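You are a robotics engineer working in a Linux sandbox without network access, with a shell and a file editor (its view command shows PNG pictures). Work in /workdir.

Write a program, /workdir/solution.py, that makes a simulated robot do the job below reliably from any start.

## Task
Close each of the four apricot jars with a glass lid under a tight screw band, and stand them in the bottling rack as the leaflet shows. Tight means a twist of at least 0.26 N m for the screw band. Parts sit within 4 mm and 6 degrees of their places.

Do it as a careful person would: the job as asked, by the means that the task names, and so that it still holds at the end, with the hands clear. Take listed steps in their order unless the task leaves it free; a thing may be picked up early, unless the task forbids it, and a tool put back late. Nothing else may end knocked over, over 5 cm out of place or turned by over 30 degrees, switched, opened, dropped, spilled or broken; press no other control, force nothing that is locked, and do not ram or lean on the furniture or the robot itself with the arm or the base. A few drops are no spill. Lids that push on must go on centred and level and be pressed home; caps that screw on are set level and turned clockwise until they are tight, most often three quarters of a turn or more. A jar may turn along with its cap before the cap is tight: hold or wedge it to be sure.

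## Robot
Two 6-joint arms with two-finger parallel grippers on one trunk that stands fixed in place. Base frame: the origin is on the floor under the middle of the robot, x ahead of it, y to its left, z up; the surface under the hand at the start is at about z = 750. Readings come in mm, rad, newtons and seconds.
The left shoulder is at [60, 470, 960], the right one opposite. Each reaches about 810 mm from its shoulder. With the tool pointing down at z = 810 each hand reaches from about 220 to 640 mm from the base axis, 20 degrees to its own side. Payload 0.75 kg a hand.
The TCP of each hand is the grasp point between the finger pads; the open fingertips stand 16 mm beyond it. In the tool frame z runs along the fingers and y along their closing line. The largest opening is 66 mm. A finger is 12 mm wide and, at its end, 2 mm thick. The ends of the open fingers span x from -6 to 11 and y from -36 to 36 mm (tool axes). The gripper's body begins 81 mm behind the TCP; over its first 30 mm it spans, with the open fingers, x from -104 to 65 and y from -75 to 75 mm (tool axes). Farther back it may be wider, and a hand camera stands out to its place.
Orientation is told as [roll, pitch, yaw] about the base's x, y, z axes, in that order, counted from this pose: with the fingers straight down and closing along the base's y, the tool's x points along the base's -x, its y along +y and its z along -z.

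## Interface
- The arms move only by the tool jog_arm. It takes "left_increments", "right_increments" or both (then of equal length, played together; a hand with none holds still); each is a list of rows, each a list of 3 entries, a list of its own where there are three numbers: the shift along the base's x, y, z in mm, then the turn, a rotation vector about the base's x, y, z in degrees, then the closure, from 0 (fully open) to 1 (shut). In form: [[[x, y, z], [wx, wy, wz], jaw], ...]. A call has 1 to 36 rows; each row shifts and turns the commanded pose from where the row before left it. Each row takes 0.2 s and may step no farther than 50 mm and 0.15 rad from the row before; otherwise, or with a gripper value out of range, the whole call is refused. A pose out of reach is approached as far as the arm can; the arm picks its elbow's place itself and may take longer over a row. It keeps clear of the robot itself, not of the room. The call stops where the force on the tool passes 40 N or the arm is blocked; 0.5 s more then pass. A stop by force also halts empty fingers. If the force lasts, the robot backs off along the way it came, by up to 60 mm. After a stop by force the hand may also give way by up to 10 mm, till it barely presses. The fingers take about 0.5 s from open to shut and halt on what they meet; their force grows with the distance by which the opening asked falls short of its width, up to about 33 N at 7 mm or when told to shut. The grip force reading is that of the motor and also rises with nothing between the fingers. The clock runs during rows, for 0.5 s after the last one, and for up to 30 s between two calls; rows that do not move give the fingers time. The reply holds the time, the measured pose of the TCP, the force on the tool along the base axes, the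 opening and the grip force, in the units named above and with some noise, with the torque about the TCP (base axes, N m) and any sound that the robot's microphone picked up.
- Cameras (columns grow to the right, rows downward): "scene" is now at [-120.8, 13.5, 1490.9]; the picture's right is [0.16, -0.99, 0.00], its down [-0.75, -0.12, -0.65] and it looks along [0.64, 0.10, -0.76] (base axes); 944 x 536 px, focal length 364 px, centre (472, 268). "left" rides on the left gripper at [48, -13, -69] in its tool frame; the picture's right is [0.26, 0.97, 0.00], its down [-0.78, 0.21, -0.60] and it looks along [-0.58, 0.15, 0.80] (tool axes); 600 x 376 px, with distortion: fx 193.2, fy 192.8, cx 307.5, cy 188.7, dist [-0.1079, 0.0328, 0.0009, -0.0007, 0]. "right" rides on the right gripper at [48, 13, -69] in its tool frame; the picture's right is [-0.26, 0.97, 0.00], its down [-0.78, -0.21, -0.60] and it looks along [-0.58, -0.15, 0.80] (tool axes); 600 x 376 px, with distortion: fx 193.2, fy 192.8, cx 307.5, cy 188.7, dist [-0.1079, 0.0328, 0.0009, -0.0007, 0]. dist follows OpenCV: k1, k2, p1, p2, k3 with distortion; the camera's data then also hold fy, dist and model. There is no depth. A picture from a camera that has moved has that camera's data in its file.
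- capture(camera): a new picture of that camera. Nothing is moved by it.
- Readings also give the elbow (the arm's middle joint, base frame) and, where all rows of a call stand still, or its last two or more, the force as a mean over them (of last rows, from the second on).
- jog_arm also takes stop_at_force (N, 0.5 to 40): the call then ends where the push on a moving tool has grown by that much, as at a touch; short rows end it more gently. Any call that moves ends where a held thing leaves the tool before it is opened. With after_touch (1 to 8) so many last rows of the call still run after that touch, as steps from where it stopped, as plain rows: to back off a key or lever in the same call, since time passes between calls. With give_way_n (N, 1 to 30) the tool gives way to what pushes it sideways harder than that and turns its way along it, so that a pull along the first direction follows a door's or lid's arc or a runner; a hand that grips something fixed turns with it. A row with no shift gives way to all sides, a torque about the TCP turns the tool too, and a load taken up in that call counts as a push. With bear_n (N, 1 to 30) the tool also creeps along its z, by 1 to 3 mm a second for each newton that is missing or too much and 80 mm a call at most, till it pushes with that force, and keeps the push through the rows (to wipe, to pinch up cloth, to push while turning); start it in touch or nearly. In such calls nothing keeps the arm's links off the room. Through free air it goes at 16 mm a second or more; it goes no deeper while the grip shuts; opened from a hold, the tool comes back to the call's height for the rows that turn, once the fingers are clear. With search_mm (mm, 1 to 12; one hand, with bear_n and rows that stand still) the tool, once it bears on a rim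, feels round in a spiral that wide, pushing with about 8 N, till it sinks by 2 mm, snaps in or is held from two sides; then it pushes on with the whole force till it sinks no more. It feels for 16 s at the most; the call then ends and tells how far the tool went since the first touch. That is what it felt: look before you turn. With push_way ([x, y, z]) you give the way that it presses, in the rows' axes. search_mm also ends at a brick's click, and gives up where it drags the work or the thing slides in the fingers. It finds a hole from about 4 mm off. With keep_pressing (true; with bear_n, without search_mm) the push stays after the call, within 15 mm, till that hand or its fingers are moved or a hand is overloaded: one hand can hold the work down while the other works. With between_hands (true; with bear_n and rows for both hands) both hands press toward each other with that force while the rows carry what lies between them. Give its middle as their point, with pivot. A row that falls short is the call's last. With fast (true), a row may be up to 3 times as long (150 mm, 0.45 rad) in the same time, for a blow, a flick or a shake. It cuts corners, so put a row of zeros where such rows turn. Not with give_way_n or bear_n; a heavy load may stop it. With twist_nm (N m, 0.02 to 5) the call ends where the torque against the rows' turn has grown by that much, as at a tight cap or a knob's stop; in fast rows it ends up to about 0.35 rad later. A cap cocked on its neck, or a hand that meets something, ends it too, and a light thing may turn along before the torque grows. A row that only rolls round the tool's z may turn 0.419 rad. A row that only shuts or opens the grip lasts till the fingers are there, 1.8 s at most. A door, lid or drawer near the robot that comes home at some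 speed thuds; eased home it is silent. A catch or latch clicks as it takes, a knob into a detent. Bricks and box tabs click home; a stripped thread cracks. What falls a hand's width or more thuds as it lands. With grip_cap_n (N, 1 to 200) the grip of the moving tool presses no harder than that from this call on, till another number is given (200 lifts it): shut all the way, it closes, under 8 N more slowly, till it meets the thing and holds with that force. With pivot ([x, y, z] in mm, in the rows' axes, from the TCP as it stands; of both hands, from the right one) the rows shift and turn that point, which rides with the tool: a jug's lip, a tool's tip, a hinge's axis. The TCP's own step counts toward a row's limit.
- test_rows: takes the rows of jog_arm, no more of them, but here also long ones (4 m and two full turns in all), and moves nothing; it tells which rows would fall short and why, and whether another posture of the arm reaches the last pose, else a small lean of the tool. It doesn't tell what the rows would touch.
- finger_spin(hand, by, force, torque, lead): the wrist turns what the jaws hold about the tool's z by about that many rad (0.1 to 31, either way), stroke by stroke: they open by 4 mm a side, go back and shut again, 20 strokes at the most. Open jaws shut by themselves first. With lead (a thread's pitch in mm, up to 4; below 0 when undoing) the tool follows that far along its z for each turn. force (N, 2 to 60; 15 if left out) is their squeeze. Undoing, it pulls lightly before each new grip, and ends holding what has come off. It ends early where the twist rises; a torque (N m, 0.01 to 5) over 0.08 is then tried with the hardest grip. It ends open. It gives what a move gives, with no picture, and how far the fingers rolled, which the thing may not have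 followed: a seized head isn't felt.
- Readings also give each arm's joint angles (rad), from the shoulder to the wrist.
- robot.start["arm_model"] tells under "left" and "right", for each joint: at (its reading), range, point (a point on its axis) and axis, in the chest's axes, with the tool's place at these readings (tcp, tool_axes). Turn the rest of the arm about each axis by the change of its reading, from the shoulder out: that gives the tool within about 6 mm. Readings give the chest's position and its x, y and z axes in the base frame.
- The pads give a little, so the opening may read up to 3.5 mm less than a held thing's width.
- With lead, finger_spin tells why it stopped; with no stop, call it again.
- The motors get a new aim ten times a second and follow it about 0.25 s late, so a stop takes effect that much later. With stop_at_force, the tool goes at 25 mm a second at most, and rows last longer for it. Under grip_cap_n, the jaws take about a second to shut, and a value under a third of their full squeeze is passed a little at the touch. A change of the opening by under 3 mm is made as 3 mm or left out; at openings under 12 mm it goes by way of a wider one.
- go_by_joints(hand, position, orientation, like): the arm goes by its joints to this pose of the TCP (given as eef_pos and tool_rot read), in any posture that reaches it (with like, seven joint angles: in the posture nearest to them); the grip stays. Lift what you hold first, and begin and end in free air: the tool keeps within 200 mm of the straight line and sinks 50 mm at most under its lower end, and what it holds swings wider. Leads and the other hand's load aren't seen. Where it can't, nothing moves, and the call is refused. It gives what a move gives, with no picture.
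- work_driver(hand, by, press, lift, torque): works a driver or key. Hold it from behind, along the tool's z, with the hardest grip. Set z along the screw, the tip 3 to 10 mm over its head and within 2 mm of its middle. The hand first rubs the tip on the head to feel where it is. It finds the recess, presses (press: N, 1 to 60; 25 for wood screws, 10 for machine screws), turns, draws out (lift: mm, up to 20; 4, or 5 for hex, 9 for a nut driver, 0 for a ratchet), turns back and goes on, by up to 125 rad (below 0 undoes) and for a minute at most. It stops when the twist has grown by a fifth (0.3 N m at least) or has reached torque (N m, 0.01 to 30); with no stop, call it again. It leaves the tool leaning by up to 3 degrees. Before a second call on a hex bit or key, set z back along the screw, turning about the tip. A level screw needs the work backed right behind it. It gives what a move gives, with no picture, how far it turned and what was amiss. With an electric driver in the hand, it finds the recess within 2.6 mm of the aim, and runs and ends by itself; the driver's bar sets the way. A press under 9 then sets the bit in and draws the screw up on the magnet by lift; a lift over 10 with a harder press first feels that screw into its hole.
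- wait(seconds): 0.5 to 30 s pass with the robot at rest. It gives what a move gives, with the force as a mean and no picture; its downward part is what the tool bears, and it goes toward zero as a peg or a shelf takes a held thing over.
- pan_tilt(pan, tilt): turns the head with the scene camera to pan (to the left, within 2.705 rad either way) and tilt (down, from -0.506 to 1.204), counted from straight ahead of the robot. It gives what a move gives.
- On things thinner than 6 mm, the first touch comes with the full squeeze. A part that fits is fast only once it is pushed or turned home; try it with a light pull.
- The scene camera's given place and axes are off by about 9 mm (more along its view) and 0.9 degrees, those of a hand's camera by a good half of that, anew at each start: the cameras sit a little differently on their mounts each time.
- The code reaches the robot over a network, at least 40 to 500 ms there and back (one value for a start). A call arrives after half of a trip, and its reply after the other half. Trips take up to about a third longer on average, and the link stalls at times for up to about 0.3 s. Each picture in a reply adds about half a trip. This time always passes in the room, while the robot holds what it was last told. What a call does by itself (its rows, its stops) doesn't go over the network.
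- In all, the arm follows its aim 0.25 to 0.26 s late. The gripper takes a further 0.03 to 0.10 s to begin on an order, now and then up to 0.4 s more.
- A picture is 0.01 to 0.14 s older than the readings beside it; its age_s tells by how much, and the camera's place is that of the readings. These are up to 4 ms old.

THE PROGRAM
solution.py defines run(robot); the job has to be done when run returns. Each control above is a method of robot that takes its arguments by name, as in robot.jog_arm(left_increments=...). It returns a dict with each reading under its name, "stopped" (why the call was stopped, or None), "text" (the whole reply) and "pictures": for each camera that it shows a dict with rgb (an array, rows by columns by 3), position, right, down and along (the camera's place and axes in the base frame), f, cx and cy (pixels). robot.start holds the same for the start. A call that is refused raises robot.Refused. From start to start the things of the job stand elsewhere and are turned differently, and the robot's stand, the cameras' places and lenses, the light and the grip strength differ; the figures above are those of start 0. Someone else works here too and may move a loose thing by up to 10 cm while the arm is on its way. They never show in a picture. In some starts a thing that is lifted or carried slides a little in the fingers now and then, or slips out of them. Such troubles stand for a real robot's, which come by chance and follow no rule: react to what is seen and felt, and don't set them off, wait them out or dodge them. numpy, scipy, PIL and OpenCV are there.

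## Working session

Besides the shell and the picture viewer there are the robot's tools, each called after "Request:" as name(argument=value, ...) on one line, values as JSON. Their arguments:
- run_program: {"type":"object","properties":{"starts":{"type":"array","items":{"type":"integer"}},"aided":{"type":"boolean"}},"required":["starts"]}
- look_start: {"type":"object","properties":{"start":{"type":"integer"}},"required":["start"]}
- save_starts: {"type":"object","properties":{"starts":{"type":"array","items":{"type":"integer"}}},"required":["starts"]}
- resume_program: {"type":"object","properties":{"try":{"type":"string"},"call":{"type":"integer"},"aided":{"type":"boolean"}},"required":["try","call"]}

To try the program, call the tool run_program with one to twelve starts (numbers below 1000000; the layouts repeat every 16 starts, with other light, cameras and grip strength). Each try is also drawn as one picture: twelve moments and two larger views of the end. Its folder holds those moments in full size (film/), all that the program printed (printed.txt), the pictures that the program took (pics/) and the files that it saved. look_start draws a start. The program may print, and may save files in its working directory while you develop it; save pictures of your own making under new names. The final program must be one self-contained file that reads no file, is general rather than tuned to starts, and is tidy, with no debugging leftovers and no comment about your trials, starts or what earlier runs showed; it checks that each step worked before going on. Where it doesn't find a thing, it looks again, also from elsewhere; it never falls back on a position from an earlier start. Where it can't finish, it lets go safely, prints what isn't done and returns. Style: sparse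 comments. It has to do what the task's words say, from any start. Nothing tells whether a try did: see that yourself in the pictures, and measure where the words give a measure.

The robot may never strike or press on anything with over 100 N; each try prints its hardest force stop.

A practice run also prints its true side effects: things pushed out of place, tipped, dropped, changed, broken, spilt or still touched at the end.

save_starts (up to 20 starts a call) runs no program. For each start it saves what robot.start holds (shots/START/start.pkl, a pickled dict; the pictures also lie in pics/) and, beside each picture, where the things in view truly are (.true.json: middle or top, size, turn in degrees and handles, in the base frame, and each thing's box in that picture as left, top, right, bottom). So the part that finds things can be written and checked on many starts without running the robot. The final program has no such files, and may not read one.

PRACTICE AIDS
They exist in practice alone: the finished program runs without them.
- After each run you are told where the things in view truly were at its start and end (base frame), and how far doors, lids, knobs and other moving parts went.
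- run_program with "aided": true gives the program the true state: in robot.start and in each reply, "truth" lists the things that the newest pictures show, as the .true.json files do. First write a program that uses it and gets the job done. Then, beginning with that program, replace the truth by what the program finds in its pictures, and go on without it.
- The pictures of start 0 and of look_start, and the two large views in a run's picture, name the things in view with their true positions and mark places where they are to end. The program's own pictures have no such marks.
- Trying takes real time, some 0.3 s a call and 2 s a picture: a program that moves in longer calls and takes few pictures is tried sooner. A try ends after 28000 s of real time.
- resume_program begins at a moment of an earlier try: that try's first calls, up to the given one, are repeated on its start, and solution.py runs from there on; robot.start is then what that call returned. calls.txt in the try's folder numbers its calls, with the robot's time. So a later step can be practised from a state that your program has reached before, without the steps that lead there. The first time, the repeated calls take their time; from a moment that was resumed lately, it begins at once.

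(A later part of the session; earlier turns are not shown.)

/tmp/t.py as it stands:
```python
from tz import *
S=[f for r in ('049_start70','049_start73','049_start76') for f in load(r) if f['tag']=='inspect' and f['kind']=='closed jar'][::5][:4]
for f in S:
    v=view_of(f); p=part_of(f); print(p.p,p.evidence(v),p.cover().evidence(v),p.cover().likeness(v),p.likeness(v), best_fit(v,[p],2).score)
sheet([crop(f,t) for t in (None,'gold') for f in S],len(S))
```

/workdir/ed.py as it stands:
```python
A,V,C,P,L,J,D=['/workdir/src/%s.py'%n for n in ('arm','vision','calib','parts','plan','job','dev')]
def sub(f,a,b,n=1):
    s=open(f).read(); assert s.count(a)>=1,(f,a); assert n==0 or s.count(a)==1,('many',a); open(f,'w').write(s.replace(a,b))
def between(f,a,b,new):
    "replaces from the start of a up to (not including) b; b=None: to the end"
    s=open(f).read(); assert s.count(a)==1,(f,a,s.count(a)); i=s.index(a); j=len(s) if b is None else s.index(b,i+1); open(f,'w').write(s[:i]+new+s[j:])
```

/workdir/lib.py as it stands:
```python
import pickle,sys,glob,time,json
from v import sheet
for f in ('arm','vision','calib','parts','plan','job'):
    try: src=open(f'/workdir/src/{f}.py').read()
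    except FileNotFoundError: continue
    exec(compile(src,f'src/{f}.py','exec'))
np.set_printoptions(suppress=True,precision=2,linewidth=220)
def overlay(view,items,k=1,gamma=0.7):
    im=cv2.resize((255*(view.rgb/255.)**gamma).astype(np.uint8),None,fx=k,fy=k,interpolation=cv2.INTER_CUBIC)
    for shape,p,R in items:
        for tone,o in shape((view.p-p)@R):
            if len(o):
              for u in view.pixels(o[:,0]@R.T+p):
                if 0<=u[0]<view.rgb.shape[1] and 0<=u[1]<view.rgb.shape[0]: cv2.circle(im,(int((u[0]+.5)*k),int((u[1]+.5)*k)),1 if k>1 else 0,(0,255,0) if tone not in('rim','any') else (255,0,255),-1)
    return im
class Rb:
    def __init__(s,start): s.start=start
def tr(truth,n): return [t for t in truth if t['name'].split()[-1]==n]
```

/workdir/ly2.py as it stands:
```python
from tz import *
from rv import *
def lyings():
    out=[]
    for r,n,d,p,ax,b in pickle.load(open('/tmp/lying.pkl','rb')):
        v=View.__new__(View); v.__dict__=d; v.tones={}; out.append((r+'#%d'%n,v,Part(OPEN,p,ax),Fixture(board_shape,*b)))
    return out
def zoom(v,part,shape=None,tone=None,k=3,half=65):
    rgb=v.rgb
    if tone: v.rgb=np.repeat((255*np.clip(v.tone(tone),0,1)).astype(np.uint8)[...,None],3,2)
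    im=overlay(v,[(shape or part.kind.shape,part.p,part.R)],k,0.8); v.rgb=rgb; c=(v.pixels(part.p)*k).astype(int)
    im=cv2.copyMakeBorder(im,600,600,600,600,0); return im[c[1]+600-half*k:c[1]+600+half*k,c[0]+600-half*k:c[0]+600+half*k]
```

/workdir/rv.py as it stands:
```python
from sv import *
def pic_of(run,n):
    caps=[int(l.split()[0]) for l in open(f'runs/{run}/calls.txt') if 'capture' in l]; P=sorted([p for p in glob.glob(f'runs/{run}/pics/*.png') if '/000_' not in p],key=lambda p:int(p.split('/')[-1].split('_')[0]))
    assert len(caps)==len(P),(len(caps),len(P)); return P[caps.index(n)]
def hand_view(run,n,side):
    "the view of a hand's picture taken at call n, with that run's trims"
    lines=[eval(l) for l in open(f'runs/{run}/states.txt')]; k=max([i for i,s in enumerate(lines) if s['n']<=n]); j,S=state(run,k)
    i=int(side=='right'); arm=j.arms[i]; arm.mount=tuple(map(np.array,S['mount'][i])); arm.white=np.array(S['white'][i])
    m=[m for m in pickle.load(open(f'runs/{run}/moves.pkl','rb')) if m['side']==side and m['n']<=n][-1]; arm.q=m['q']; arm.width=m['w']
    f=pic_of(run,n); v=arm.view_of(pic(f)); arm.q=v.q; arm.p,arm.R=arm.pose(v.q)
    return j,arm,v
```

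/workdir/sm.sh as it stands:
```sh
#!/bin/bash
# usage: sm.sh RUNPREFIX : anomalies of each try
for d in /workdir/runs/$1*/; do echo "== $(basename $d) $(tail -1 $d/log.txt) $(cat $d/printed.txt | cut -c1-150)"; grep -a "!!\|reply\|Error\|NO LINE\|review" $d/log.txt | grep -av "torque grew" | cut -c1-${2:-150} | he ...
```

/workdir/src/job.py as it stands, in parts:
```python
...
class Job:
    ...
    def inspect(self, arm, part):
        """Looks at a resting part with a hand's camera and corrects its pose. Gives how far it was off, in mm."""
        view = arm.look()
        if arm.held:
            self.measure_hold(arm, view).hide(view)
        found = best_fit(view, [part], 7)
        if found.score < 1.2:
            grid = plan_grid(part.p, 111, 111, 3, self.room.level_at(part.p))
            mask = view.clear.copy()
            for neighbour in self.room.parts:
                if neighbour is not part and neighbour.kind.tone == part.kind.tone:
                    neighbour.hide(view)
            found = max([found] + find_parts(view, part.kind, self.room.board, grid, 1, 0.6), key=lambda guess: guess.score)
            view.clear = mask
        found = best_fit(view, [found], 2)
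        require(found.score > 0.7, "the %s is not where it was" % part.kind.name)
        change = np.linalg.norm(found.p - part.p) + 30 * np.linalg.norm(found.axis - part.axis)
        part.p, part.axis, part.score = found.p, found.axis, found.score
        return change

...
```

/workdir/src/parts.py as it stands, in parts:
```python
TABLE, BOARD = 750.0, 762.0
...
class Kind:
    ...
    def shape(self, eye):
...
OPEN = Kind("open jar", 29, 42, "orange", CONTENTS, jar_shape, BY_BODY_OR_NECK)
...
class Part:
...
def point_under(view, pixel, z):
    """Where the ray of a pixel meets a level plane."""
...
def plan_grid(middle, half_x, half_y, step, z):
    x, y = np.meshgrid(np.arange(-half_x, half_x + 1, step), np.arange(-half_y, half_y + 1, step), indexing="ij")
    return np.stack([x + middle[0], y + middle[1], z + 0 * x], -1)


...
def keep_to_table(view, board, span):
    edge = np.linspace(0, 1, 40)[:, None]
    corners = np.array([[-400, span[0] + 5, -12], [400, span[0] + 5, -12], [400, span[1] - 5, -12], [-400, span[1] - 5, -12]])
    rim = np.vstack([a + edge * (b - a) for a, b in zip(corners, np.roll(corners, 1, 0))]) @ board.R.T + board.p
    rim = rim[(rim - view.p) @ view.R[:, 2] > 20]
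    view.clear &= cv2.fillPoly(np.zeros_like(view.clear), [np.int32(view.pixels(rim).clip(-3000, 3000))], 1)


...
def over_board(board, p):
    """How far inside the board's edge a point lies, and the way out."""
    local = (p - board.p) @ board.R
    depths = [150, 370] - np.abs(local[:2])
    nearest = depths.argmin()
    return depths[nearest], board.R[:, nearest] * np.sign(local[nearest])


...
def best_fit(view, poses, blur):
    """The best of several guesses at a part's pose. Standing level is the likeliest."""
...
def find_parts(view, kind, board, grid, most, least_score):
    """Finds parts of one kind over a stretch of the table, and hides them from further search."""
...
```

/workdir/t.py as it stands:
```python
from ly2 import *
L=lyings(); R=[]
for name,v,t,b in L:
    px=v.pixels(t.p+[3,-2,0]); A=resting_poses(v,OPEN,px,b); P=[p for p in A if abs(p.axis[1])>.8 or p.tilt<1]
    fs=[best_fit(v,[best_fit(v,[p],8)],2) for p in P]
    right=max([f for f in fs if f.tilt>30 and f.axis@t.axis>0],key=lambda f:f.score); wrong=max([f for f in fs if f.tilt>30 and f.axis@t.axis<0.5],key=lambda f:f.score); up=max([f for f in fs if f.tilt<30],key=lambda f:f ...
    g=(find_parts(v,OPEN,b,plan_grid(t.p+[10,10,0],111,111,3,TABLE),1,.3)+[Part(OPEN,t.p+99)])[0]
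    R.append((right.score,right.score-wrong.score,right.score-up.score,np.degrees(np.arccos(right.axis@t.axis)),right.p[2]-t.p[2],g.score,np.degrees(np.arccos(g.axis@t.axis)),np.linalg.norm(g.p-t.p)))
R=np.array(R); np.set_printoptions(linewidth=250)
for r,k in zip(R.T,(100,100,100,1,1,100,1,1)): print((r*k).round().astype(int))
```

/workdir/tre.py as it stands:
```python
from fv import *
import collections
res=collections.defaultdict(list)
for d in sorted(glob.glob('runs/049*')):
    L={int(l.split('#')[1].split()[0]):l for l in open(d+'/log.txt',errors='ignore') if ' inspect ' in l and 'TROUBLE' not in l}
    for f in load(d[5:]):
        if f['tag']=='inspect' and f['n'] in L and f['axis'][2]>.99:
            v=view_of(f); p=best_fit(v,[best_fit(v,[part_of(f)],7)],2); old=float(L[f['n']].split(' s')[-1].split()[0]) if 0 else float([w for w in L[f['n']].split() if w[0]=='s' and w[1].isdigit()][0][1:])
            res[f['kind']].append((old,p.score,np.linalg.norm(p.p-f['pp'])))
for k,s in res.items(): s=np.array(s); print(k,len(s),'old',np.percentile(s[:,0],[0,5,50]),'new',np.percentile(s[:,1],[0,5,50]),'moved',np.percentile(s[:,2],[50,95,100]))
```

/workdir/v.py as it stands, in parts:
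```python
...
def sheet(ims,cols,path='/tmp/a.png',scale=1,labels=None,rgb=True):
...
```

```bash
cd /workdir && time python3 t.py; time python3 tre.py; cat fv.py tz.py
```

```text
[122 113 123 117 121 117 122 119 118 121 112 117 131 119 127 116  87 128 121 124 123 120 124 109 105 103 105 105 104 109  99]
[35 38 35 28 32 36 34 46 36 32 22 22 48 37 44 37  9 41 34 36 32 38 40 32 31 22 41 33 34 22 31]
[54 33 53 41 51 36 37 41 55 52 29 29 46 57 42 36 27 56 44 55 59 61 43 32 45 43 57 37 48 50 61]
[ 5  6  4  5  5  6  4  5  4  5  6  6  5  4  5  5 14  4  5  4  5  5  5  5  2  2  2  2  3  2  2]
[-1  8  0  2 -1  8  1  1 -1  0  9  9  1 -1  0  2  2 -1 -1  0  1  0  2  3 -1 -1  0 -1  0 -1  0]
[121 109 122 111 121 112 122 119 118 121 109 108 130 120 117 114  87 128 119 124 123 119 120 105  36   0  47 105  45  33  31]
[  4   6   4   6   4   6   4   4   4   4   6   6   5   4   5   5 168   4   4   4   5   5   5   5  28  90  92   2  92   3  90]
[  3   8   3   8   3   8   3   3   3   3   9   9   3   3   3   3   8   4   3   3   3   3   3   4 135 171 134   1 126 133 128]
open jar 192 old [0.71 0.8  1.  ] new [0.78 0.89 1.23] moved [ 0.01  0.04 10.47]
glass lid 86 old [1.12 1.27 1.62] new [1.11 1.27 1.62] moved [0.01 0.03 0.21]
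screw band 82 old [1.46 1.5  1.58] new [1.45 1.5  1.58] moved [0.01 0.03 0.04]
jar with a lid 42 old [1.35 1.36 1.4 ] new [1.35 1.36 1.41] moved [0.01 0.02 0.05]
closed jar 102 old [1.1  1.19 1.37] new [1.1  1.19 1.37] moved [0.01 0.03 0.08]
from lib import *
KINDS={k.name:k for k in (LID,BAND,OPEN,LIDDED,BANDED,CLOSED)}
def load(run): return pickle.load(open(glob.glob(f'runs/{run}*/fits.pkl')[0],'rb'))
def view_of(f):
    v=View(f['pic']); v.p,v.R=f['p'],f['R']; v.balance(f['white']); v.clear=np.unpackbits(f['clear'])[:v.clear.size].reshape(v.clear.shape); return v
def part_of(f): return Part(KINDS[f['kind']],f['pp'],f['axis'])
def show(f,part=None,tone=None):
    v=view_of(f); part=part or part_of(f)
    if tone: v.rgb=np.repeat((255*v.tone(tone)).astype(np.uint8)[...,None],3,2)
    im=overlay(v,[(part.kind.shape,part.p,part.R)]); im[v.clear==0]=im[v.clear==0]*0.7+np.array([0,0,60]); return im
if __name__=='__main__':
    F=load(sys.argv[1]); ns=list(map(int,sys.argv[2:])); S=[f for f in F if f['n'] in ns]
    sheet([show(f) for f in S],2 if len(S)<5 else 3,labels=['%d %s'%(f['n'],f['tag']) for f in S])
from fv import *
def crop(f,tone=None,k=2,half=75):
    v=view_of(f); part=part_of(f)
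    if tone: v.rgb=np.repeat((255*np.clip(v.tone(tone)+(0.3 if tone=='syrup' else 0),0,1)).astype(np.uint8)[...,None],3,2)
    im=overlay(v,[(part.kind.shape,part.p,part.R)],k,1.0); c=(v.pixels(part.p+20*part.axis)*k).astype(int)
    im=cv2.copyMakeBorder(im,400,400,400,400,0); return im[c[1]+400-half*k:c[1]+400+half*k,c[0]+400-half*k:c[0]+400+half*k]
if __name__=='__main__':
    S=[]
    for a in sys.argv[1:]:
        r,n=a.split(':'); S+=[f for f in load(r) if f['n']==int(n)][-1:]
    sheet([crop(f,t) for t in (None,'orange','syrup') for f in S],len(S),labels=['%d'%f['n'] for f in S]*3)
real	0m21.545s
user	0m20.908s
sys	0m0.504s

real	0m20.173s
user	0m19.025s
sys	0m0.985s
```

```bash
cd /workdir && cat > /tmp/e.py <<'EOF'
from ed import *
sub(J,"""            mask = view.clear.copy()
            for neighbour""","""            mask = view.clear.copy()
            keep_to_table(view, self.room.board, self.room.span)
            for neighbour""")
sub(J,"change = np.linalg.norm(found.p - part.p) + 30 * np.linalg.norm(found.axis - part.axis)","change = np.linalg.norm((found.p - part.p) * [1, 1, 0.5]) + 30 * np.linalg.norm(found.axis - part.axis)")
EOF
cp /tmp/e.py e.py; python3 e.py; rm e.py
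cat > t.py <<'EOF'
from ly2 import *
L=lyings(); R=[]
for name,v,t,b in L:
    S=eval(open('runs/049_start%s/states.txt'%name[:2]).readlines()[-1])
    keep_to_table(v,b,S['span'])
    g=(find_parts(v,OPEN,b,plan_grid(t.p+[10,10,0],111,111,3,TABLE),1,.3)+[Part(OPEN,t.p+99)])[0]
    g=best_fit(v,[g],2)
    R.append((g.score,np.degrees(np.arccos(g.axis@t.axis)),g.tilt,*(g.p-t.p),over_board(b,t.p)[0],np.linalg.norm(v.p-t.p)))
R=np.array(R); np.set_printoptions(linewidth=250)
for r,k in zip(R.T,(100,1,1,1,1,1,1,1)): print((r*k).round().astype(int))
EOF
python3 t.py
```

```text
[ 42  43  47  47  42  41  48  45  43  43  44  43  46  10  48  47 -12  47  46  45  49  50  46  47  -4   6   0   6  34  23   8]
[  6   7   6   7   7   7   5   5   4   6   7   7   5  12   5   5 168   5   4   6   6   5   6   6  88  88  90 163   2   2 171]
[70 78 70 78 69 78 71 75 73 69 78 79 76 85 76 76 95 71 73 70 70 71 77 77 91 93  0 73 90 91 81]
[-2 -2 -2 -2 -2 -3 -2 -2 -2 -3 -2 -2 -2  0 -2 -2 -3 -3 -2 -3 -2 -1 -2 -2 13 15 99  8  3  1  4]
[ -2   1  -2   1  -2   1  -2  -2  -2  -2   2   2  -1   2  -1  -1   6  -2  -2  -2  -2  -2  -1  -1 -42 -43  99 -33   0   0 -14]
[ -2   6  -2   5  -2   6   0   2  -1  -1   6   7   1 -12   1   2  -3  -1  -1  -2  -1   0   2   3   2  -1  99  12  -1   0   3]
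[-54 -54 -54 -54 -54 -54 -54 -54 -54 -54 -54 -54 -54 -54 -54 -54 -54 -54 -54 -54 -54 -54 -54 -54 -76 -76 -76 -76 -76 -76 -76]
[194 175 192 172 195 175 174 147 191 195 180 189 182 194 168 149 191 191 196 191 172 144 174 149 169 168 171 168 170 169 146]
```

```bash
cd /workdir && cat > t.py <<'EOF'
from ly2 import *
L=lyings(); R=[]; ims=[]
for name,v,t,b in L:
    S=eval(open('runs/049_start%s/states.txt'%name[:2]).readlines()[-1]); m=v.clear.copy()
    keep_to_table(v,b,S['span']); m2=v.clear.copy()
    g=(find_parts(v,OPEN,b,plan_grid(t.p+[10,10,0],111,111,3,TABLE),1,.3)+[Part(OPEN,t.p+99)])[0]
    v.clear=m
    g=best_fit(v,[g],2)
    R.append((g.score,np.degrees(np.arccos(g.axis@t.axis)),g.tilt,*(g.p-t.p),over_board(b,t.p)[0],np.linalg.norm(v.p-t.p)))
    if name[:2]=='77':
        im=overlay(v,[(g.kind.shape,g.p,g.R)]); im[m2==0]=im[m2==0]*0.7+np.array([0,0,60]); ims.append(im)
R=np.array(R); np.set_printoptions(linewidth=250)
for r,k in zip(R.T,(100,1,1,1,1,1,1,1)): print((r*k).round().astype(int))
print(S['span']); sheet(ims[:6],3)
EOF
python3 t.py; cat v.py
```

```text
[122 113 123 116 121 116 121 119 118 120 112 114 131 102 127 116  92 128 121 124 123 120 124 109  20  19   0  29 104 109  60]
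[  5   6   4   6   5   6   4   5   4   5   6   6   5  13   5   5 168   4   5   4   5   5   5   5  88  88  90 162   3   2 169]
[73 78 73 78 73 78 73 74 73 73 76 77 74 86 74 75 95 73 73 73 73 72 75 76 92 92  0 72 88 91 79]
[-2 -3 -2 -3 -2 -3 -2 -2 -2 -2 -2 -2 -2  1 -2 -2 -2 -3 -2 -2 -2 -1 -2 -2 12 13 99  8  2  0  3]
[ -2   3  -3   2  -3   2  -2  -2  -2  -3   2   3  -2   3  -2  -1   7  -3  -2  -2  -2  -2  -1   0 -42 -42  99 -33   0  -1 -14]
[ -1   8   0   7  -1   7   1   1  -1   0   9   9   1 -14   0   2  -3  -1  -1   0   1   0   2   3   4   2  99  12   0  -1   4]
[-54 -54 -54 -54 -54 -54 -54 -54 -54 -54 -54 -54 -54 -54 -54 -54 -54 -54 -54 -54 -54 -54 -54 -54 -76 -76 -76 -76 -76 -76 -76]
[194 175 192 172 195 175 174 147 191 195 180 189 182 194 168 149 191 191 196 191 172 144 174 149 169 168 171 168 170 169 146]
[-630.0, 565.0]
import cv2,numpy as np
def sheet(ims,cols,path='/tmp/a.png',scale=1,labels=None,rgb=True):
    out=[]
    for i,im in enumerate(ims):
        im=np.ascontiguousarray(im[...,::-1] if rgb else im)
        if scale!=1: im=cv2.resize(im,None,fx=scale,fy=scale,interpolation=cv2.INTER_CUBIC if scale>1 else cv2.INTER_AREA)
        else: im=im.copy()
        cv2.putText(im,str(labels[i] if labels is not None else i),(5,18),0,0.6,(0,255,255),2); out.append(im)
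    while len(out)%cols: out.append(np.zeros_like(out[0]))
    cv2.imwrite(path,np.vstack([np.hstack(out[i:i+cols]) for i in range(0,len(out),cols)]))
```

View /tmp/a.png

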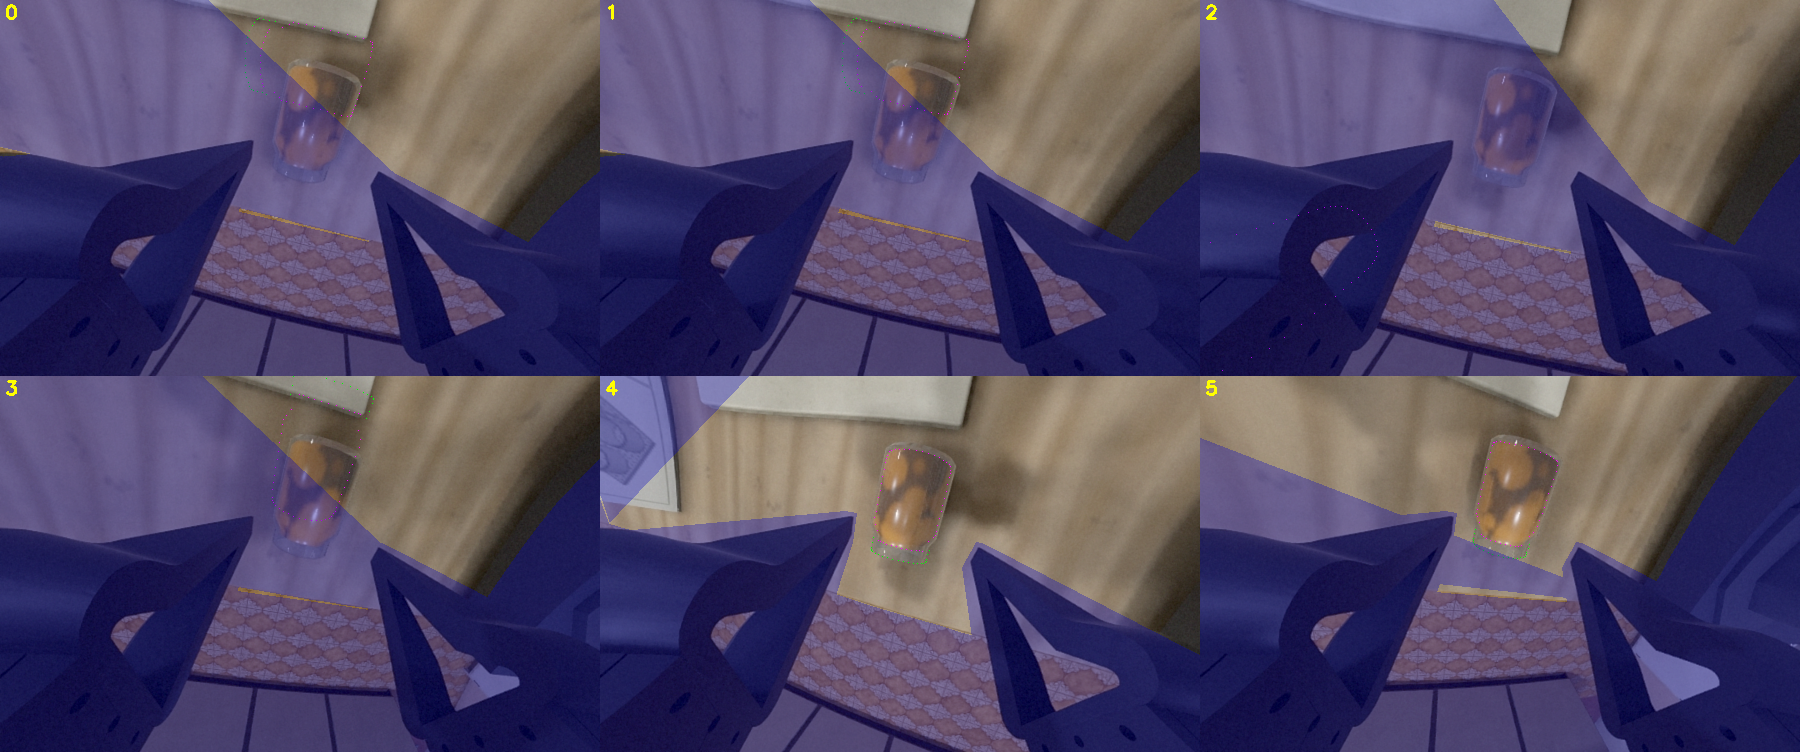

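```bash
cd /workdir && cat > e.py <<'EOF'
from ed import *
between(P,"def point_under","def plan_grid",'''def point_under(view, pixels, z):
    """Where the rays of pixels meet a level plane."""
    wanted = xy = (np.asarray(pixels) - view.middle) / view.focal
    for _ in range(12):
        rays = np.insert(xy, 2, 1, axis=-1) @ view.R.T
        xy = xy + 0.8 * (wanted - (view.pixels(view.p + rays) - view.middle) / view.focal)
    return view.p + rays * (z - view.p[2]) / np.minimum(rays[..., 2:], -0.01)


''')
between(P,"def keep_to_table","def find_cloth",'''def keep_to_table(view, board, span):
    size = view.clear.shape[::-1]
    pixels = np.dstack(np.meshgrid(*(np.arange(1.5, n, 4) for n in size)))
    x, y, _ = cv2.split((point_under(view, pixels, TABLE) - board.p) @ board.R)
    view.clear &= cv2.resize(np.uint8((np.abs(x) < 400) & (span[0] + 5 < y) & (y < span[1] - 5)), size)


''')
EOF
python3 e.py; cat ed.py; grep -n -A9 "def point_under" src/parts.py;  python3 t.py
```

```text
A,V,C,P,L,J,D=['/workdir/src/%s.py'%n for n in ('arm','vision','calib','parts','plan','job','dev')]
def sub(f,a,b,n=1):
    s=open(f).read(); assert s.count(a)>=1,(f,a); assert n==0 or s.count(a)==1,('many',a); open(f,'w').write(s.replace(a,b))
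def between(f,a,b,new):
    "replaces from the start of a up to (not including) b; b=None: to the end"
    s=open(f).read(); assert s.count(a)==1,(f,a,s.count(a)); i=s.index(a); j=len(s) if b is None else s.index(b,i+1); open(f,'w').write(s[:i]+new+s[j:])
146:def point_under(view, pixels, z):
147-    """Where the rays of pixels meet a level plane."""
148-    wanted = xy = (np.asarray(pixels) - view.middle) / view.focal
149-    for _ in range(12):
150-        rays = np.insert(xy, 2, 1, axis=-1) @ view.R.T
151-        xy = xy + 0.8 * (wanted - (view.pixels(view.p + rays) - view.middle) / view.focal)
152-    return view.p + rays * (z - view.p[2]) / np.minimum(rays[..., 2:], -0.01)
153-
154-
155-def plan_grid(middle, half_x, half_y, step, z):
[122 113 123 116 121 116 121 119 118 120 112 114 131 120 127 116  92 128 121 124 123 120 124 109 105 103 100 106 104 109  60]
[  5   6   4   6   5   6   4   5   4   5   6   6   5   4   5   5 168   4   5   4   5   5   5   5   2   2   3   2   3   2 169]
[73 78 73 78 73 78 73 74 73 73 76 77 74 73 74 75 95 73 73 73 73 72 75 76 88 89 88 90 88 91 79]
[-2 -3 -2 -3 -2 -3 -2 -2 -2 -2 -2 -2 -2 -2 -2 -2 -2 -3 -2 -2 -2 -1 -2 -2  2  2  2  1  2  0  3]
[ -2   3  -3   2  -3   2  -2  -2  -2  -3   2   3  -2  -2  -2  -1   7  -3  -2  -2  -2  -2  -1   0   0   0   0   0   0  -1 -14]
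[-1  8  0  7 -1  7  1  1 -1  0  9  9  1 -1  0  2 -3 -1 -1  0  1  0  2  3 -1 -1  0 -1  0 -1  4]
[-54 -54 -54 -54 -54 -54 -54 -54 -54 -54 -54 -54 -54 -54 -54 -54 -54 -54 -54 -54 -54 -54 -54 -54 -76 -76 -76 -76 -76 -76 -76]
[194 175 192 172 195 175 174 147 191 195 180 189 182 194 168 149 191 191 196 191 172 144 174 149 169 168 171 168 170 169 146]
[-630.0, 565.0]
```

```bash
cd /workdir && ./sm.sh 049 170 10; ./sm.sh 048 170 6
```

```text
== 049_start68  894 #589 end Not done: 2 of the 4 jars are not closed and in the rack, because the open jar could not be lifted.
 674 #430 !! TROUBLE in approach the open jar keeps moving
 702 #451 !! TROUBLE in approach the open jar keeps moving
 726 #469 !! TROUBLE in approach the open jar keeps moving
 753 #490 !! TROUBLE in approach the open jar keeps moving
 811 #532 !! TROUBLE in stand the open jar did not come down
 824 #541 !! TROUBLE in stand the open jar did not come down
 834 #549 !! TROUBLE in stand the open jar did not come down
 854 #563 review
 858 #566 !! TROUBLE in inspect the jar with a loose band is not where it was
 858 #567 !! TROUBLE in inspect the jar with a lid is not where it was
== 049_start69 1386 #818 end 
 122 #82 !! TROUBLE in inspect the open jar is not where it was
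 207 #134 !! COVER True askew
 475 #286 !! TROUBLE in inspect the open jar is not where it was
 788 #467 !! TROUBLE in inspect the open jar is not where it was
 798 #474 !! TROUBLE in inspect the open jar is not where it was
== 049_start70 1175 #776 end 
== 049_start71 1189 #850 end 
 575 #404 !! TROUBLE in rack_jar the rack is not where it was
 595 #419 review
 598 #422 reviewed closed jar [320.6 198.7 792. ] T0 s1.25 jar err [-0.8 -0.  -0. ] T0 y-121
 951 #678 !! TROUBLE in pick the fingers missed the glass lid
 958 #684 review
 961 #687 !! TROUBLE in inspect the jar with a loose band is not where it was
 961 #688 !! TROUBLE in inspect the jar with a lid is not where it was
 961 #689 reviewed open jar [320.4  -1.4 792. ] T0 s1.01 jar err [-0.4 -0.1 -0. ] T0 y-3
== 049_start72 1415 #941 end Not done: 1 of the 4 jars are not closed and in the rack, because no glass lid was found.
 753 #474    reply go_by_joints stopped (right hand): the held thing left the tool; the commanded pose is now the measured ['heard: thud']
 753 #474 !! TROUBLE in travel the arm was stopped
 761 #480 review
 766 #483 !! TROUBLE in inspect the jar with a loose band is not where it was
 766 #484 !! TROUBLE in inspect the jar with a lid is not where it was
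 766 #485 reviewed open jar [319.2   0.1 792. ] T0 s0.98 jar err [-0.5 -0.7  0. ] T0 y-163
 809 #513 !! COVER True askew
1133 #719 !! TROUBLE in bring_nearer no glass lid was found
1134 #721 review
1139 #724 !! TROUBLE in inspect the jar with a loose band is not where it was
== 049_start73 1248 #770 end 
== 049_start74 1148 #821 end 
 363 #263 !! TROUBLE in inspect the open jar is not where it was
 372 #270 !! TROUBLE in inspect the open jar is not where it was
 626 #446 !! TROUBLE in inspect the open jar is not where it was
 636 #453 !! TROUBLE in inspect the open jar is not where it was
== 049_start75 1114 #781 end 
 104 #84 !! TROUBLE in inspect the open jar is not where it was
== 049_start76  969 #599 end Not done: 3 of the 4 jars are not closed and in the rack, because the rack is not where it was.
 668 #402 !! TROUBLE in rack_jar the rack is not where it was
 691 #417 review
 695 #420 reviewed closed jar [321. 199. 792.] T0 s1.18 jar err [-1.   0.1 -0. ] T0 y-149
 722 #438 !! TROUBLE in rack_jar the rack is not where it was
 745 #453 review
 750 #456 reviewed closed jar [320.2 200.1 792. ] T0 s1.19 jar err [-1.8  0.1 -0. ] T0 y-135
 779 #475 !! TROUBLE in rack_jar the rack is not where it was
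 800 #489 review
 804 #492 reviewed closed jar [321.5 198.1 792. ] T0 s1.18 jar err [-1.5  0.2 -0. ] T0 y173
 834 #511 !! TROUBLE in rack_jar the rack is not where it was
== 049_start77 1029 #641 end Not done: 1 of the 4 jars are not closed and in the rack, because the open jar is not where it was.
 946 #588 !! TROUBLE in inspect the open jar is not where it was
 960 #597 !! TROUBLE in inspect the open jar is not where it was
 974 #606 !! TROUBLE in inspect the open jar is not where it was
 988 #615 !! TROUBLE in inspect the open jar is not where it was
1003 #624 !! TROUBLE in inspect the open jar is not where it was
1019 #635 !! TROUBLE in inspect the open jar is not where it was
== 049_start78 1180 #816 end 
 117 #90 !! TROUBLE in lift the open jar could not be lifted
 946 #652 !! TROUBLE in pick the fingers missed the glass lid
 953 #658 review
 957 #661 !! TROUBLE in inspect the jar with a loose band is not where it was
 957 #662 !! TROUBLE in inspect the jar with a lid is not where it was
 957 #663 reviewed open jar [321.9   0.3 792. ] T0 s0.90 jar err [ 1.  -0.8  0. ] T0 y-169
== 049_start79 1196 #783 end 
== 048_start48 1137 #772 end 
== 048_start49 1325 #817 end Not done: 2 of the 4 jars are not closed and in the rack, because no clear way for the left arm.
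 268 #180   NO LINE left [316.5   7.2 842.9] [317.5   5.3 846.3] [ 61.3  42.8  66.6   0.1  70.7 171.5]
 268 #180 !! TROUBLE in screw the arm was stopped
 269 #181   NO LINE left [316.5   7.5 842.9] [316.5   7.5 890.9] [ 61.3  42.8  66.6  -0.   70.8 171.7]
 275 #185   NO LINE left [316.5   6.9 844.5] [316.3   6.6 916.5] [ 61.3  42.7  66.4  -0.   71.  171.6]
 275 #185   NO LINE left [316.5   6.9 844.5] [316.4   6.7 894.5] [ 61.3  42.7  66.4  -0.   71.  171.6]
 279 #187 !! TROUBLE in travel no clear way for the left arm
== 048_start50 1405 #772 end 
 858 #477 !! TROUBLE in inspect the screw band is not where it was
 867 #483 review
 872 #486 !! TROUBLE in inspect the jar with a loose band is not where it was
 872 #488 reviewed jar with a lid [320.1  -0.6 792. ] T0 s1.45 jar err [-0.9 -0.7  0. ] T0 y-125
== 048_start51 1230 #820 end 
 905 #603    reply go_by_joints stopped (right hand): the force on the tool passed its limit at 40 N (the readings are fro []
 905 #603 !! TROUBLE in travel the arm was stopped
 924 #617 review
 927 #620 !! TROUBLE in inspect the jar with a loose band is not where it was
 927 #621 !! TROUBLE in inspect the jar with a lid is not where it was
 927 #622 reviewed open jar [ 261.8 -223.1  792. ] T0 s0.99 jar err [0.5 2.  0. ] T0 y-172
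== 048_start52  534 #387 end Not done: 3 of the 4 jars are not closed and in the rack, because the jar is not where it was.
 386 #282    reply jog_arm stopped in row 5 (left hand): the held thing left the tool; the commanded pose is now the  []
 386 #282 !! TROUBLE in lift the arm was stopped
 387 #284 !! TROUBLE in measure_hold the glass lid slipped out
 393 #289 review
 398 #292 reviewed jar with a loose band [302.9   8.7 781.2] T114 s1.02 jar err [-18.2   9.9 -10.8] T0 y102
 409 #299 !! TROUBLE in hold_jar the jar is not where it was
== 048_start53 1457 #863 end 
 191 #123    reply jog_arm None ["right hand out of reach, approached as far as the arm can: row 1 (row 1: the arm would meet the robot's body; short by 6.0 mm and 0.0 ra
 191 #123 !! TROUBLE in lower the arm was stopped
 195 #126   NO LINE right [310.9 -12.6 898.6] [310.9 -12.6 778. ] [  72.    39.2  120.  -147.    81.3  171.3]
 197 #127    reply jog_arm None ['heard: thud']
 205 #132 review
 211 #135 reviewed jar with a loose band [332.9  20.2 777.4] T118 s0.86 jar err [ 11.3  20.6 -14.6] T0 y-1
```

```bash
cd /workdir && for d in runs/0[0-4]*/; do f=$d/log.txt; [ -f $f ] || f=$d/printed.txt; grep -a -B4 "left the tool" $f | grep -a "pick\|left the tool\|hold" | cut -c1-140 | sed "s|^|$(basename $d) |"; done | tail -40; ls runs | wc -l
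```

```text
012_start0 turn570  t186 [410.1  91.9 863. ] w0.0 Fz4 Tz0.06  jar(436,95,810 y-165 t16) lid(447,103,853 y-21 t16) band(445,102,849 y-98 t16) stopped in
012_start0            b [439.4  89.7 824.7] Tz -0.07 q 39.51145886493732 ['stopped in row 2 (left hand): the held thing left the tool; the commanded po
013_start0 turn680  [406.4  95.5 856.6] w7.6 Fz8 Tz0.07/-0.10  jar(436,96,807 y-159 t8) band(441,99,847 y158 t8) [438.1  90.8 820.9] q51 ['stopped in r
032_start49  518 #361   hold l w54.9 [24.  -0.1 39.8] [-36.6  -0.1] closed jar [600.2  40.7 855.2] T1 s0.95 jar err [ 5.5 -6.2  2.2] T1 y68
032_start49  530 #370    reply go_by_joints stopped (left hand): the held thing left the tool; the commanded pose is now the measured one ['stopped (lef
032_start50  851 #505   hold r w31.8 [-0.1  0.4 22.3] [-7.8 -0.1] glass lid [ 602.1 -172.6  806.7] T8 s1.38 lid err [ 1.9  0.6 -0.3] T0 y37
032_start50  854 #506    reply go_by_joints stopped (right hand): the held thing left the tool; the commanded pose is now the measured one ['heard: thud
032_start51  491 #367 pick open jar [ 668.8 -162.7  804. ] T0 s1.25 jar err [-0.  -0.2 -0. ] T0 y-160
032_start51  509 #379    reply jog_arm stopped in row 6 (right hand): the held thing left the tool; the commanded pose is now the measured one ['stops s
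042_start49  408 #255    reply jog_arm stopped in row 13 (right hand): the held thing left the tool; the commanded pose is now th []
042_start49  660 #407    reply jog_arm stopped in row 12 (right hand): the held thing left the tool; the commanded pose is now th []
042_start50  225 #130    reply jog_arm stopped in row 5 (left hand): the held thing left the tool; the commanded pose is now the  []
042_start50 1149 #627    reply jog_arm stopped in row 9 (right hand): the held thing left the tool; the commanded pose is now the []
042_start50 1229 #670    reply jog_arm stopped in row 10 (right hand): the held thing left the tool; the commanded pose is now th []
042_start50 1327 #725    reply jog_arm stopped in row 9 (right hand): the held thing left the tool; the commanded pose is now the []
048_start52  386 #282    reply jog_arm stopped in row 5 (left hand): the held thing left the tool; the commanded pose is now the  []
049_start72  746 #469   hold r w31.6 [ 7.  -0.2 23.8] [-23.3  -0.1] glass lid [ 660.9 -176.6  808.9] T0 s1.37 lid err [-0.3 -1.6  0.9] T0 y-162
049_start72  753 #474    reply go_by_joints stopped (right hand): the held thing left the tool; the commanded pose is now the measured ['heard: thud']
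77grep: runs/002_start1//printed.txt: No such file or directory
```

```bash
cd /workdir && for d in runs/0[2-4]*/; do f=$d/log.txt; [ -f $f ] && echo -n "$(basename $d):$(tail -1 $f | awk '{print $1}'):$(grep -ac 'left the tool' $f) "; done; echo; grep -a -B12 -A12 "left the tool" runs/032_start49/log.txt | cut -c1-170; grep -a -B3 -A8 "left the tool" runs/032_start50/log.txt | cut -c1-200
```

```text
020_start49:97:0 021_start49:104:0 022_start49:105:0 023_start49:126:0 024_start49:193:0 025_start49:109:0 026_start49:164:0 027_start49:175:0 028_start49:170:0 029_start49:151:0 030_start49:169:0 031_start49:319:0 032_start48:492:0 032_start49:620:1 032_start50:912:1 032_start51:557:1 033_start50:307:0 034_start50:242:0 035_start49:129:0 035_start51:117:0 035_start52:107:0 036_start52:6:0 037_start52:98:0 038_start52:139:0 039_start52:147:0 040_start52:0:0 041_start52:45:0 042_start48:462:0 042_start49:708:2 042_start50:1388:4 042_start51:364:0 045_start48:109:0 046_start48:220:0 047_start48:426:0 048_start48:1137:0 048_start49:1325:0 048_start50:1405:0 048_start51:1230:0 048_start52:534:1 048_start53:1457:0 049_start68:894:0 049_start69:1386:0 049_start70:1175:0 049_start71:1189:0 049_start72:1415:1 049_start73:1248:0 049_start74:1148:0 049_start75:1114:0 049_start76:969:0 049_start77:1029:0 049_start78:1180:0 049_start79:1196:0 
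 483 #337   roll -103 [340.4   4.4 845.7] Tz -0.03 Fz 2.0 band err [-1.7 -0.3 -5. ] T1 y114 jar err [-1.7 -0.3 -0. ] T1 y44
 487 #341   cover l off [ 0.7  1.6 45.4] screw band [339.    5.  837.4] T5 s1.73 band err [-1.   1.2 -1.6] T1 y114 | jar err [-0.7 -0.3 -2. ] T1 y44
 498 #347 survey J(602,-50)0.0 J(338,3)1.3 j(436,-192)1.3 j(613,145)1.2 b(716,-331)1.4 b(527,323)1.3 l(603,-186)1.5 l(531,395)1.3
 498 #347 pick closed jar [338.3   3.4 792. ] T0 s1.35 jar err [-0.7 -0.3 -0. ] T0 y44
 502 #349   inspect l closed jar [341.4   0.7 792. ] T0 s1.12 jar err [ 2.4 -3.1 -0. ] T0 y44 change 4.2
 505 #352   inspect l closed jar [341.6  -2.6 792. ] T0 s1.05 jar err [ 2.6 -6.3  0. ] T0 y44 change 3.2
 512 #356   grip l 54.9 [338.    3.3 838. ]
 513 #358   hold l w54.9 [23.9  0.2 39.7] [-36.6  -0.1] closed jar [341.8  -1.9 819.3] T1 s1.03 jar err [ 3.8 -5.6 -0.7] T1 y44
 518 #361   hold l w54.9 [24.  -0.1 39.8] [-36.6  -0.1] closed jar [600.2  40.7 855.2] T1 s0.95 jar err [ 5.5 -6.2  2.2] T1 y68
 526 #367   lowered l miss [ 5.7 -4.8 25.2] lean 43
 526 #367 !! TROUBLE in rack_jar the jar did not go into its cup
 526 #367 hands off
 530 #370    reply go_by_joints stopped (left hand): the held thing left the tool; the commanded pose is now the measured one ['stopped (left hand): the held thing left t
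 530 #370 !! TROUBLE in travel the arm was stopped
 535 #371    reply jog_arm stopped in row 5 (left hand): the force on the tool changed by as much as was asked; the commanded pose now lies on the row's line, as far alon
 541 #375 survey J(607,-67)0.0 j(436,-192)1.3 j(613,145)1.2 j(536,11)1.1 b(716,-331)1.4 b(527,323)1.3 l(603,-186)1.5 l(531,395)1.2 b(486,20)0.6
 541 #375 pick open jar [536.5  11.7 804. ] T0 s1.11 jar err [ 27.6   0.6 -15. ] T94 y82
 547 #377   inspect l open jar [534.5   7.8 804. ] T0 s0.75 jar err [ 25.6  -3.3 -15. ] T94 y82 change 4.4
 551 #381   inspect l open jar [537.1   5.9 804. ] T0 s0.72 jar err [ 28.2  -5.2 -15. ] T94 y82 change 3.2
 557 #385   grip l 61.5 [536.5   9.5 842.6]
 557 #385 !! TROUBLE in pick the fingers missed the open jar
 557 #385 hands off
 565 #391 survey J(607,-67)0.0 j(436,-193)1.3 j(613,145)1.2 j(537,18)1.1 b(716,-331)1.4 b(527,323)1.3 l(603,-186)1.5 l(531,395)1.3 b(498,28)0.8
 565 #391 pick open jar [537.9  18.3 804. ] T0 s1.12 jar err [ 28.1  -0.8 -15. ] T94 y80
 571 #393 !! TROUBLE in inspect the open jar is not where it was
 843 #499   inspect r glass lid [ 598.8 -173.6  772. ] T0 s1.50 lid err [-0.5  0.6 -0. ] T0 y38 change 0.3
 849 #503   grip r 31.8 [ 595.5 -176.8  793.4]
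 851 #505   hold r w31.8 [-0.1  0.4 22.3] [-7.8 -0.1] glass lid [ 602.1 -172.6  806.7] T8 s1.38 lid err [ 1.9  0.6 -0.3] T0 y37
 854 #506    reply go_by_joints stopped (right hand): the held thing left the tool; the commanded pose is now the measured one ['heard: thud', 'stopped (right hand): the held thing left the tool; the 
 854 #506 !! TROUBLE in travel the arm was stopped
 854 #506 hands off
 863 #512 survey J(548,99)0.0 J(547,189)0.0 J(458,98)0.0 j(321,1)1.1 b(419,528,T20)1.5 l(376,13)1.5
 863 #512 pick glass lid [376.   13.9 772. ] T0 s1.47 lid err [-1.5 -1.  -0. ] T0 y81
 871 #516   inspect l glass lid [377.3  13.3 772. ] T0 s1.63 lid err [-0.2 -1.6  0. ] T0 y81 change 1.5
 877 #522   inspect l glass lid [377.   13.6 772. ] T0 s1.55 lid err [-0.5 -1.3  0. ] T0 y81 change 0.4
 885 #527   grip l 40.7 [375.7  15.  789.9]
 885 #527 !! TROUBLE in pick the fingers missed the glass lid
```

```bash
cd /workdir && grep -a -B8 -A14 "could not be lifted" runs/049_start78/log.txt | cut -c1-190;  grep -a -B8 -A4 "could not be lifted" runs/049_start68/log.txt | cut -c1-190; cat mv.py; python3 mv.py 049_start78 r 86 92;  python3 mv.py 049_start78 l 86 92
```

```text
   7 #7 survey j(585,142)1.2 j(472,240)1.4 j(562,-181)1.3 b(671,309)1.5 b(632,-388)1.7 b(489,333)1.6 b(488,-236)1.6 l(494,154)1.7 l(635,-258)1.7 l(519,-357)1.7 j(734,-128)1.0 l(598,353)0.9<B
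  86 #78 prepared [array([ 2.1, -1.3,  1.3,  0.8, -5.1, 17.9, -0.7, -1. , -9.4, -1.1,  0.3,  0.5]), array([-0.8, -0.2,  0.4, -4.7,  7.6,  2.4, -5.9,  0. ,  6.5, -1.9, -2.3,  0. ])] [-1.2 -5.
  86 #79 survey j(521,-177)1.3 j(435,246)1.4 j(546,147)1.2 b(587,-383)1.7 b(634,313)1.5 b(453,339)1.6 b(445,-230)1.6 l(456,160)1.7 l(475,-352)1.6 l(592,-254)1.7 j(692,-125)0.9 l(553,357,T45)
  86 #79 pick open jar [ 692.4 -125.2  804. ] T0 s0.93 jar err [-1.2 -0.1 -0. ] T0 y152
 104 #82   inspect r open jar [ 693.1 -126.7  804. ] T0 s1.10 jar err [-0.4 -1.6 -0. ] T0 y152 change 1.7
 106 #84   inspect r open jar [ 693.4 -126.5  804. ] T0 s1.07 jar err [-0.1 -1.4 -0. ] T0 y152 change 0.3
 113 #88   closed in r miss [0.2 0.4 0.9] lag [-0.8 -1.5 -2.2] lean 40
 115 #89   grip r 56.6 [ 691.2 -127.2  823.1]
 117 #90 !! TROUBLE in lift the open jar could not be lifted
 117 #90 hands off
 119 #92   hold r w56.6 [ 9.7 -0.  16.1] [-36.2   0. ] open jar [ 662.  -145.3  805.3] T1 s0.92 jar err [ 0.7 -0.6  0.3] T2 y152
 126 #97 survey j(547,147)1.2 j(435,246)1.4 j(521,-176)1.3 b(634,313)1.4 b(586,-384)1.7 b(453,339)1.6 b(445,-230)1.6 l(456,160)1.7 l(475,-352)1.7 l(592,-254)1.7 j(660,-145)1.0 l(561,358)0.9<
 126 #97 pick open jar [435.3 246.7 804. ] T0 s1.37 jar err [-0.5 -1.2 -0. ] T0 y-58
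 133 #100   inspect l open jar [435.2 247.9 804. ] T0 s1.11 jar err [-0.6  0.  -0. ] T0 y-58 change 1.2
 136 #102   inspect l open jar [435.2 248.1 804. ] T0 s1.06 jar err [-0.6  0.3 -0. ] T0 y-58 change 0.2
 143 #106   closed in l miss [-0.3  0.3  0.5] lag [-0.3 -0.4 -1. ] lean 0
 144 #107   grip l 57.0 [434.6 248.3 819.3]
 146 #109   hold l w57.0 [-0.7  0.3 15.1] [-0.1 -0.2] open jar [434.7 248.7 837.1] T0 s0.97 jar err [-1.   0.8  0.1] T0 y-58
 150 #113   hold l w57.0 [-0.7  0.4 15.1] [-0.1 -0.2] open jar [319.9   0.7 846.9] T0 s0.96 jar err [-0.   0.5  0.9] T0 y-76
 156 #116   lowered l -2 miss [ 1.  -0.6  3. ] lag [-0.6 -0.6 -1.7] lean 0
 159 #119   inspect l open jar [321.3  -0.6 792. ] T0 s0.98 jar err [0.4 0.3 0. ] T0 y-77 change 1.4
 163 #122 survey j(321,0)1.0 j(547,147)1.2 j(521,-176)1.3 b(587,-384)1.6 b(634,313)1.4 b(453,339)1.6 b(445,-230)1.6 l(475,-352)1.7 l(456,160)1.7 l(592,-254)1.6 j(660,-145)1.0 l(561,357)0.8<B
 163 #122 pick glass lid [456.7 160.3 772. ] T0 s1.66 lid err [-1.1 -0.3 -0. ] T0 y-91
 858 #568 !! TROUBLE in inspect the open jar is not where it was
 858 #568 reviewed None
 863 #571 survey J(603,40)0.0 J(605,130)0.0 j(372,-144,T90)1.1 j(703,-163)1.2 b(637,415)1.6 b(486,-272)1.6 l(617,-119)1.6 l(681,-257)1.5  racked ['0.86/0.71', '0.86/0.70']
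 863 #571 pick open jar [ 703.5 -163.5  804. ] T0 s1.16 jar err [-0.1 -1.7 -0. ] T0 y-93
 870 #574   inspect r open jar [ 703.8 -164.8  804. ] T0 s1.14 jar err [ 0.2 -3.   0. ] T0 y-93 change 1.3
 872 #576   inspect r open jar [ 704.  -165.1  804. ] T0 s1.08 jar err [ 0.4 -3.3  0. ] T0 y-93 change 0.3
 880 #580   closed in r miss [-0.6 -0.4  0.6] lag [ 0.2 -0.1 -2.9] lean 40
 882 #581   grip r 57.1 [ 700.6 -166.1  821.1]
 884 #582 !! TROUBLE in lift the open jar could not be lifted
 884 #582 hands off
 885 #584   hold r w57.1 [ 9.  -0.1 12.4] [-37.1   0. ] open jar [ 674.7 -179.3  806.5] T3 s1.07 jar err [-1.8 -2.8  1.5] T2 y-93
 893 #588 hands off
 894 #589 end
from lib import *
run,side,a,b=sys.argv[1],sys.argv[2],int(sys.argv[3]),int(sys.argv[4])
d=glob.glob(f'runs/{run}*')[0]; M=pickle.load(open(d+'/moves.pkl','rb'))
st=pickle.load(open(f'shots/{int(d.split("start")[1])%16}/start.pkl','rb')); arm=Arm(Rb(st),{'l':'left','r':'right'}[side])
np.set_printoptions(precision=1,suppress=True,linewidth=200)
for m in M:
    if m['side'][0]==side and a<=m['n']<=b: print(m['n'],'%.1f'%m['t'],'aim',arm.chain.pose(m['aim'])[0],'at',arm.chain.pose(m['q'])[0],'e',np.round((m['aim']-m['q'])*1000).astype(int),'q',np.round(np.degrees(m['q'])).astype(int),'w%.0f'%m['w'],'F',np.array(m['F']),'Tz',m['T'][2],'STOP'*m['stopped'])
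86 110.2 aim [ 687.9 -123.1  866.9] at [ 685.4 -125.1  855.3] e [  2 -13  -3  -9  -9   8] q [28 58 44  4 35 -4] w66 F [-10.8  -5.5   0.6] Tz -0.01 
87 112.0 aim [ 691.6 -121.1  851. ] at [ 688.8 -123.2  838.9] e [  2 -15   0  -8 -13   7] q [28 61 42  4 35 -4] w66 F [-8.5 -4.8  1.6] Tz -0.01 
88 113.8 aim [ 696.4 -118.5  836.6] at [ 693.7 -120.6  825.1] e [  2 -13  -2  -8  -9   7] q [28 64 38  4 35 -4] w66 F [-11.3  -5.5   1.6] Tz -0.02 
89 115.9 aim [ 698.9 -117.8  853.1] at [ 694.2 -119.9  828.2] e [ -1 -33   2   5 -11  -4] q [28 64 38  4 36 -4] w57 F [-7.2 -3.2  0.4] Tz -0.01 
90 117.9 aim [ 671.5 -133.6  907.9] at [ 662.8 -139.2  829.6] e [   1 -114    2    0   -2    1] q [28 54 56  4 29 -5] w57 F [23.3 12.8 -7.8] Tz 0.01 
91 119.0 aim [ 671.5 -133.6  907.9] at [ 662.5 -139.4  829.6] e [   1 -112   -1    0    0    1] q [28 54 57  4 29 -5] w57 F [22.2 12.5 -8.3] Tz 0.01 
86 110.2 aim [ 311.3  591.2 1011.1] at [ 310.5  590.8 1005.9] e [ -1 -11  -8   1   3   2] q [-26 -15 116   0  77   0] w66 F [0.2 0.5 0.9] Tz -0.02 
87 112.0 aim [ 311.3  591.2 1011.1] at [ 310.5  590.8 1006. ] e [ -1 -11  -7   1   2   2] q [-26 -15 116   0  77   0] w66 F [0.2 0.  1.1] Tz 0.01 
88 113.8 aim [ 311.3  591.2 1011.1] at [ 310.5  590.8 1006. ] e [ -1 -11  -7   1   2   2] q [-26 -15 116   0  77   0] w66 F [0.1 0.2 0.2] Tz 0.02 
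89 115.9 aim [ 311.3  591.2 1011.1] at [ 310.5  590.8 1006. ] e [-1 -9 -9  1  4  2] q [-26 -15 116   0  77   0] w66 F [1.5 0.5 0.5] Tz 0.01 
90 117.9 aim [ 311.3  591.2 1011.1] at [ 310.5  590.8 1006.1] e [-1 -9 -8  1  4  2] q [-26 -15 116   0  77   0] w66 F [0.6 1.  0.6] Tz -0.06 
91 119.0 aim [ 311.3  591.2 1011.1] at [ 310.5  590.8 1006.1] e [-1 -9 -8  1  4  2] q [-26 -15 116   0  77   0] w66 F [ 0.3 -0.9 -1.1] Tz 0.0 
```

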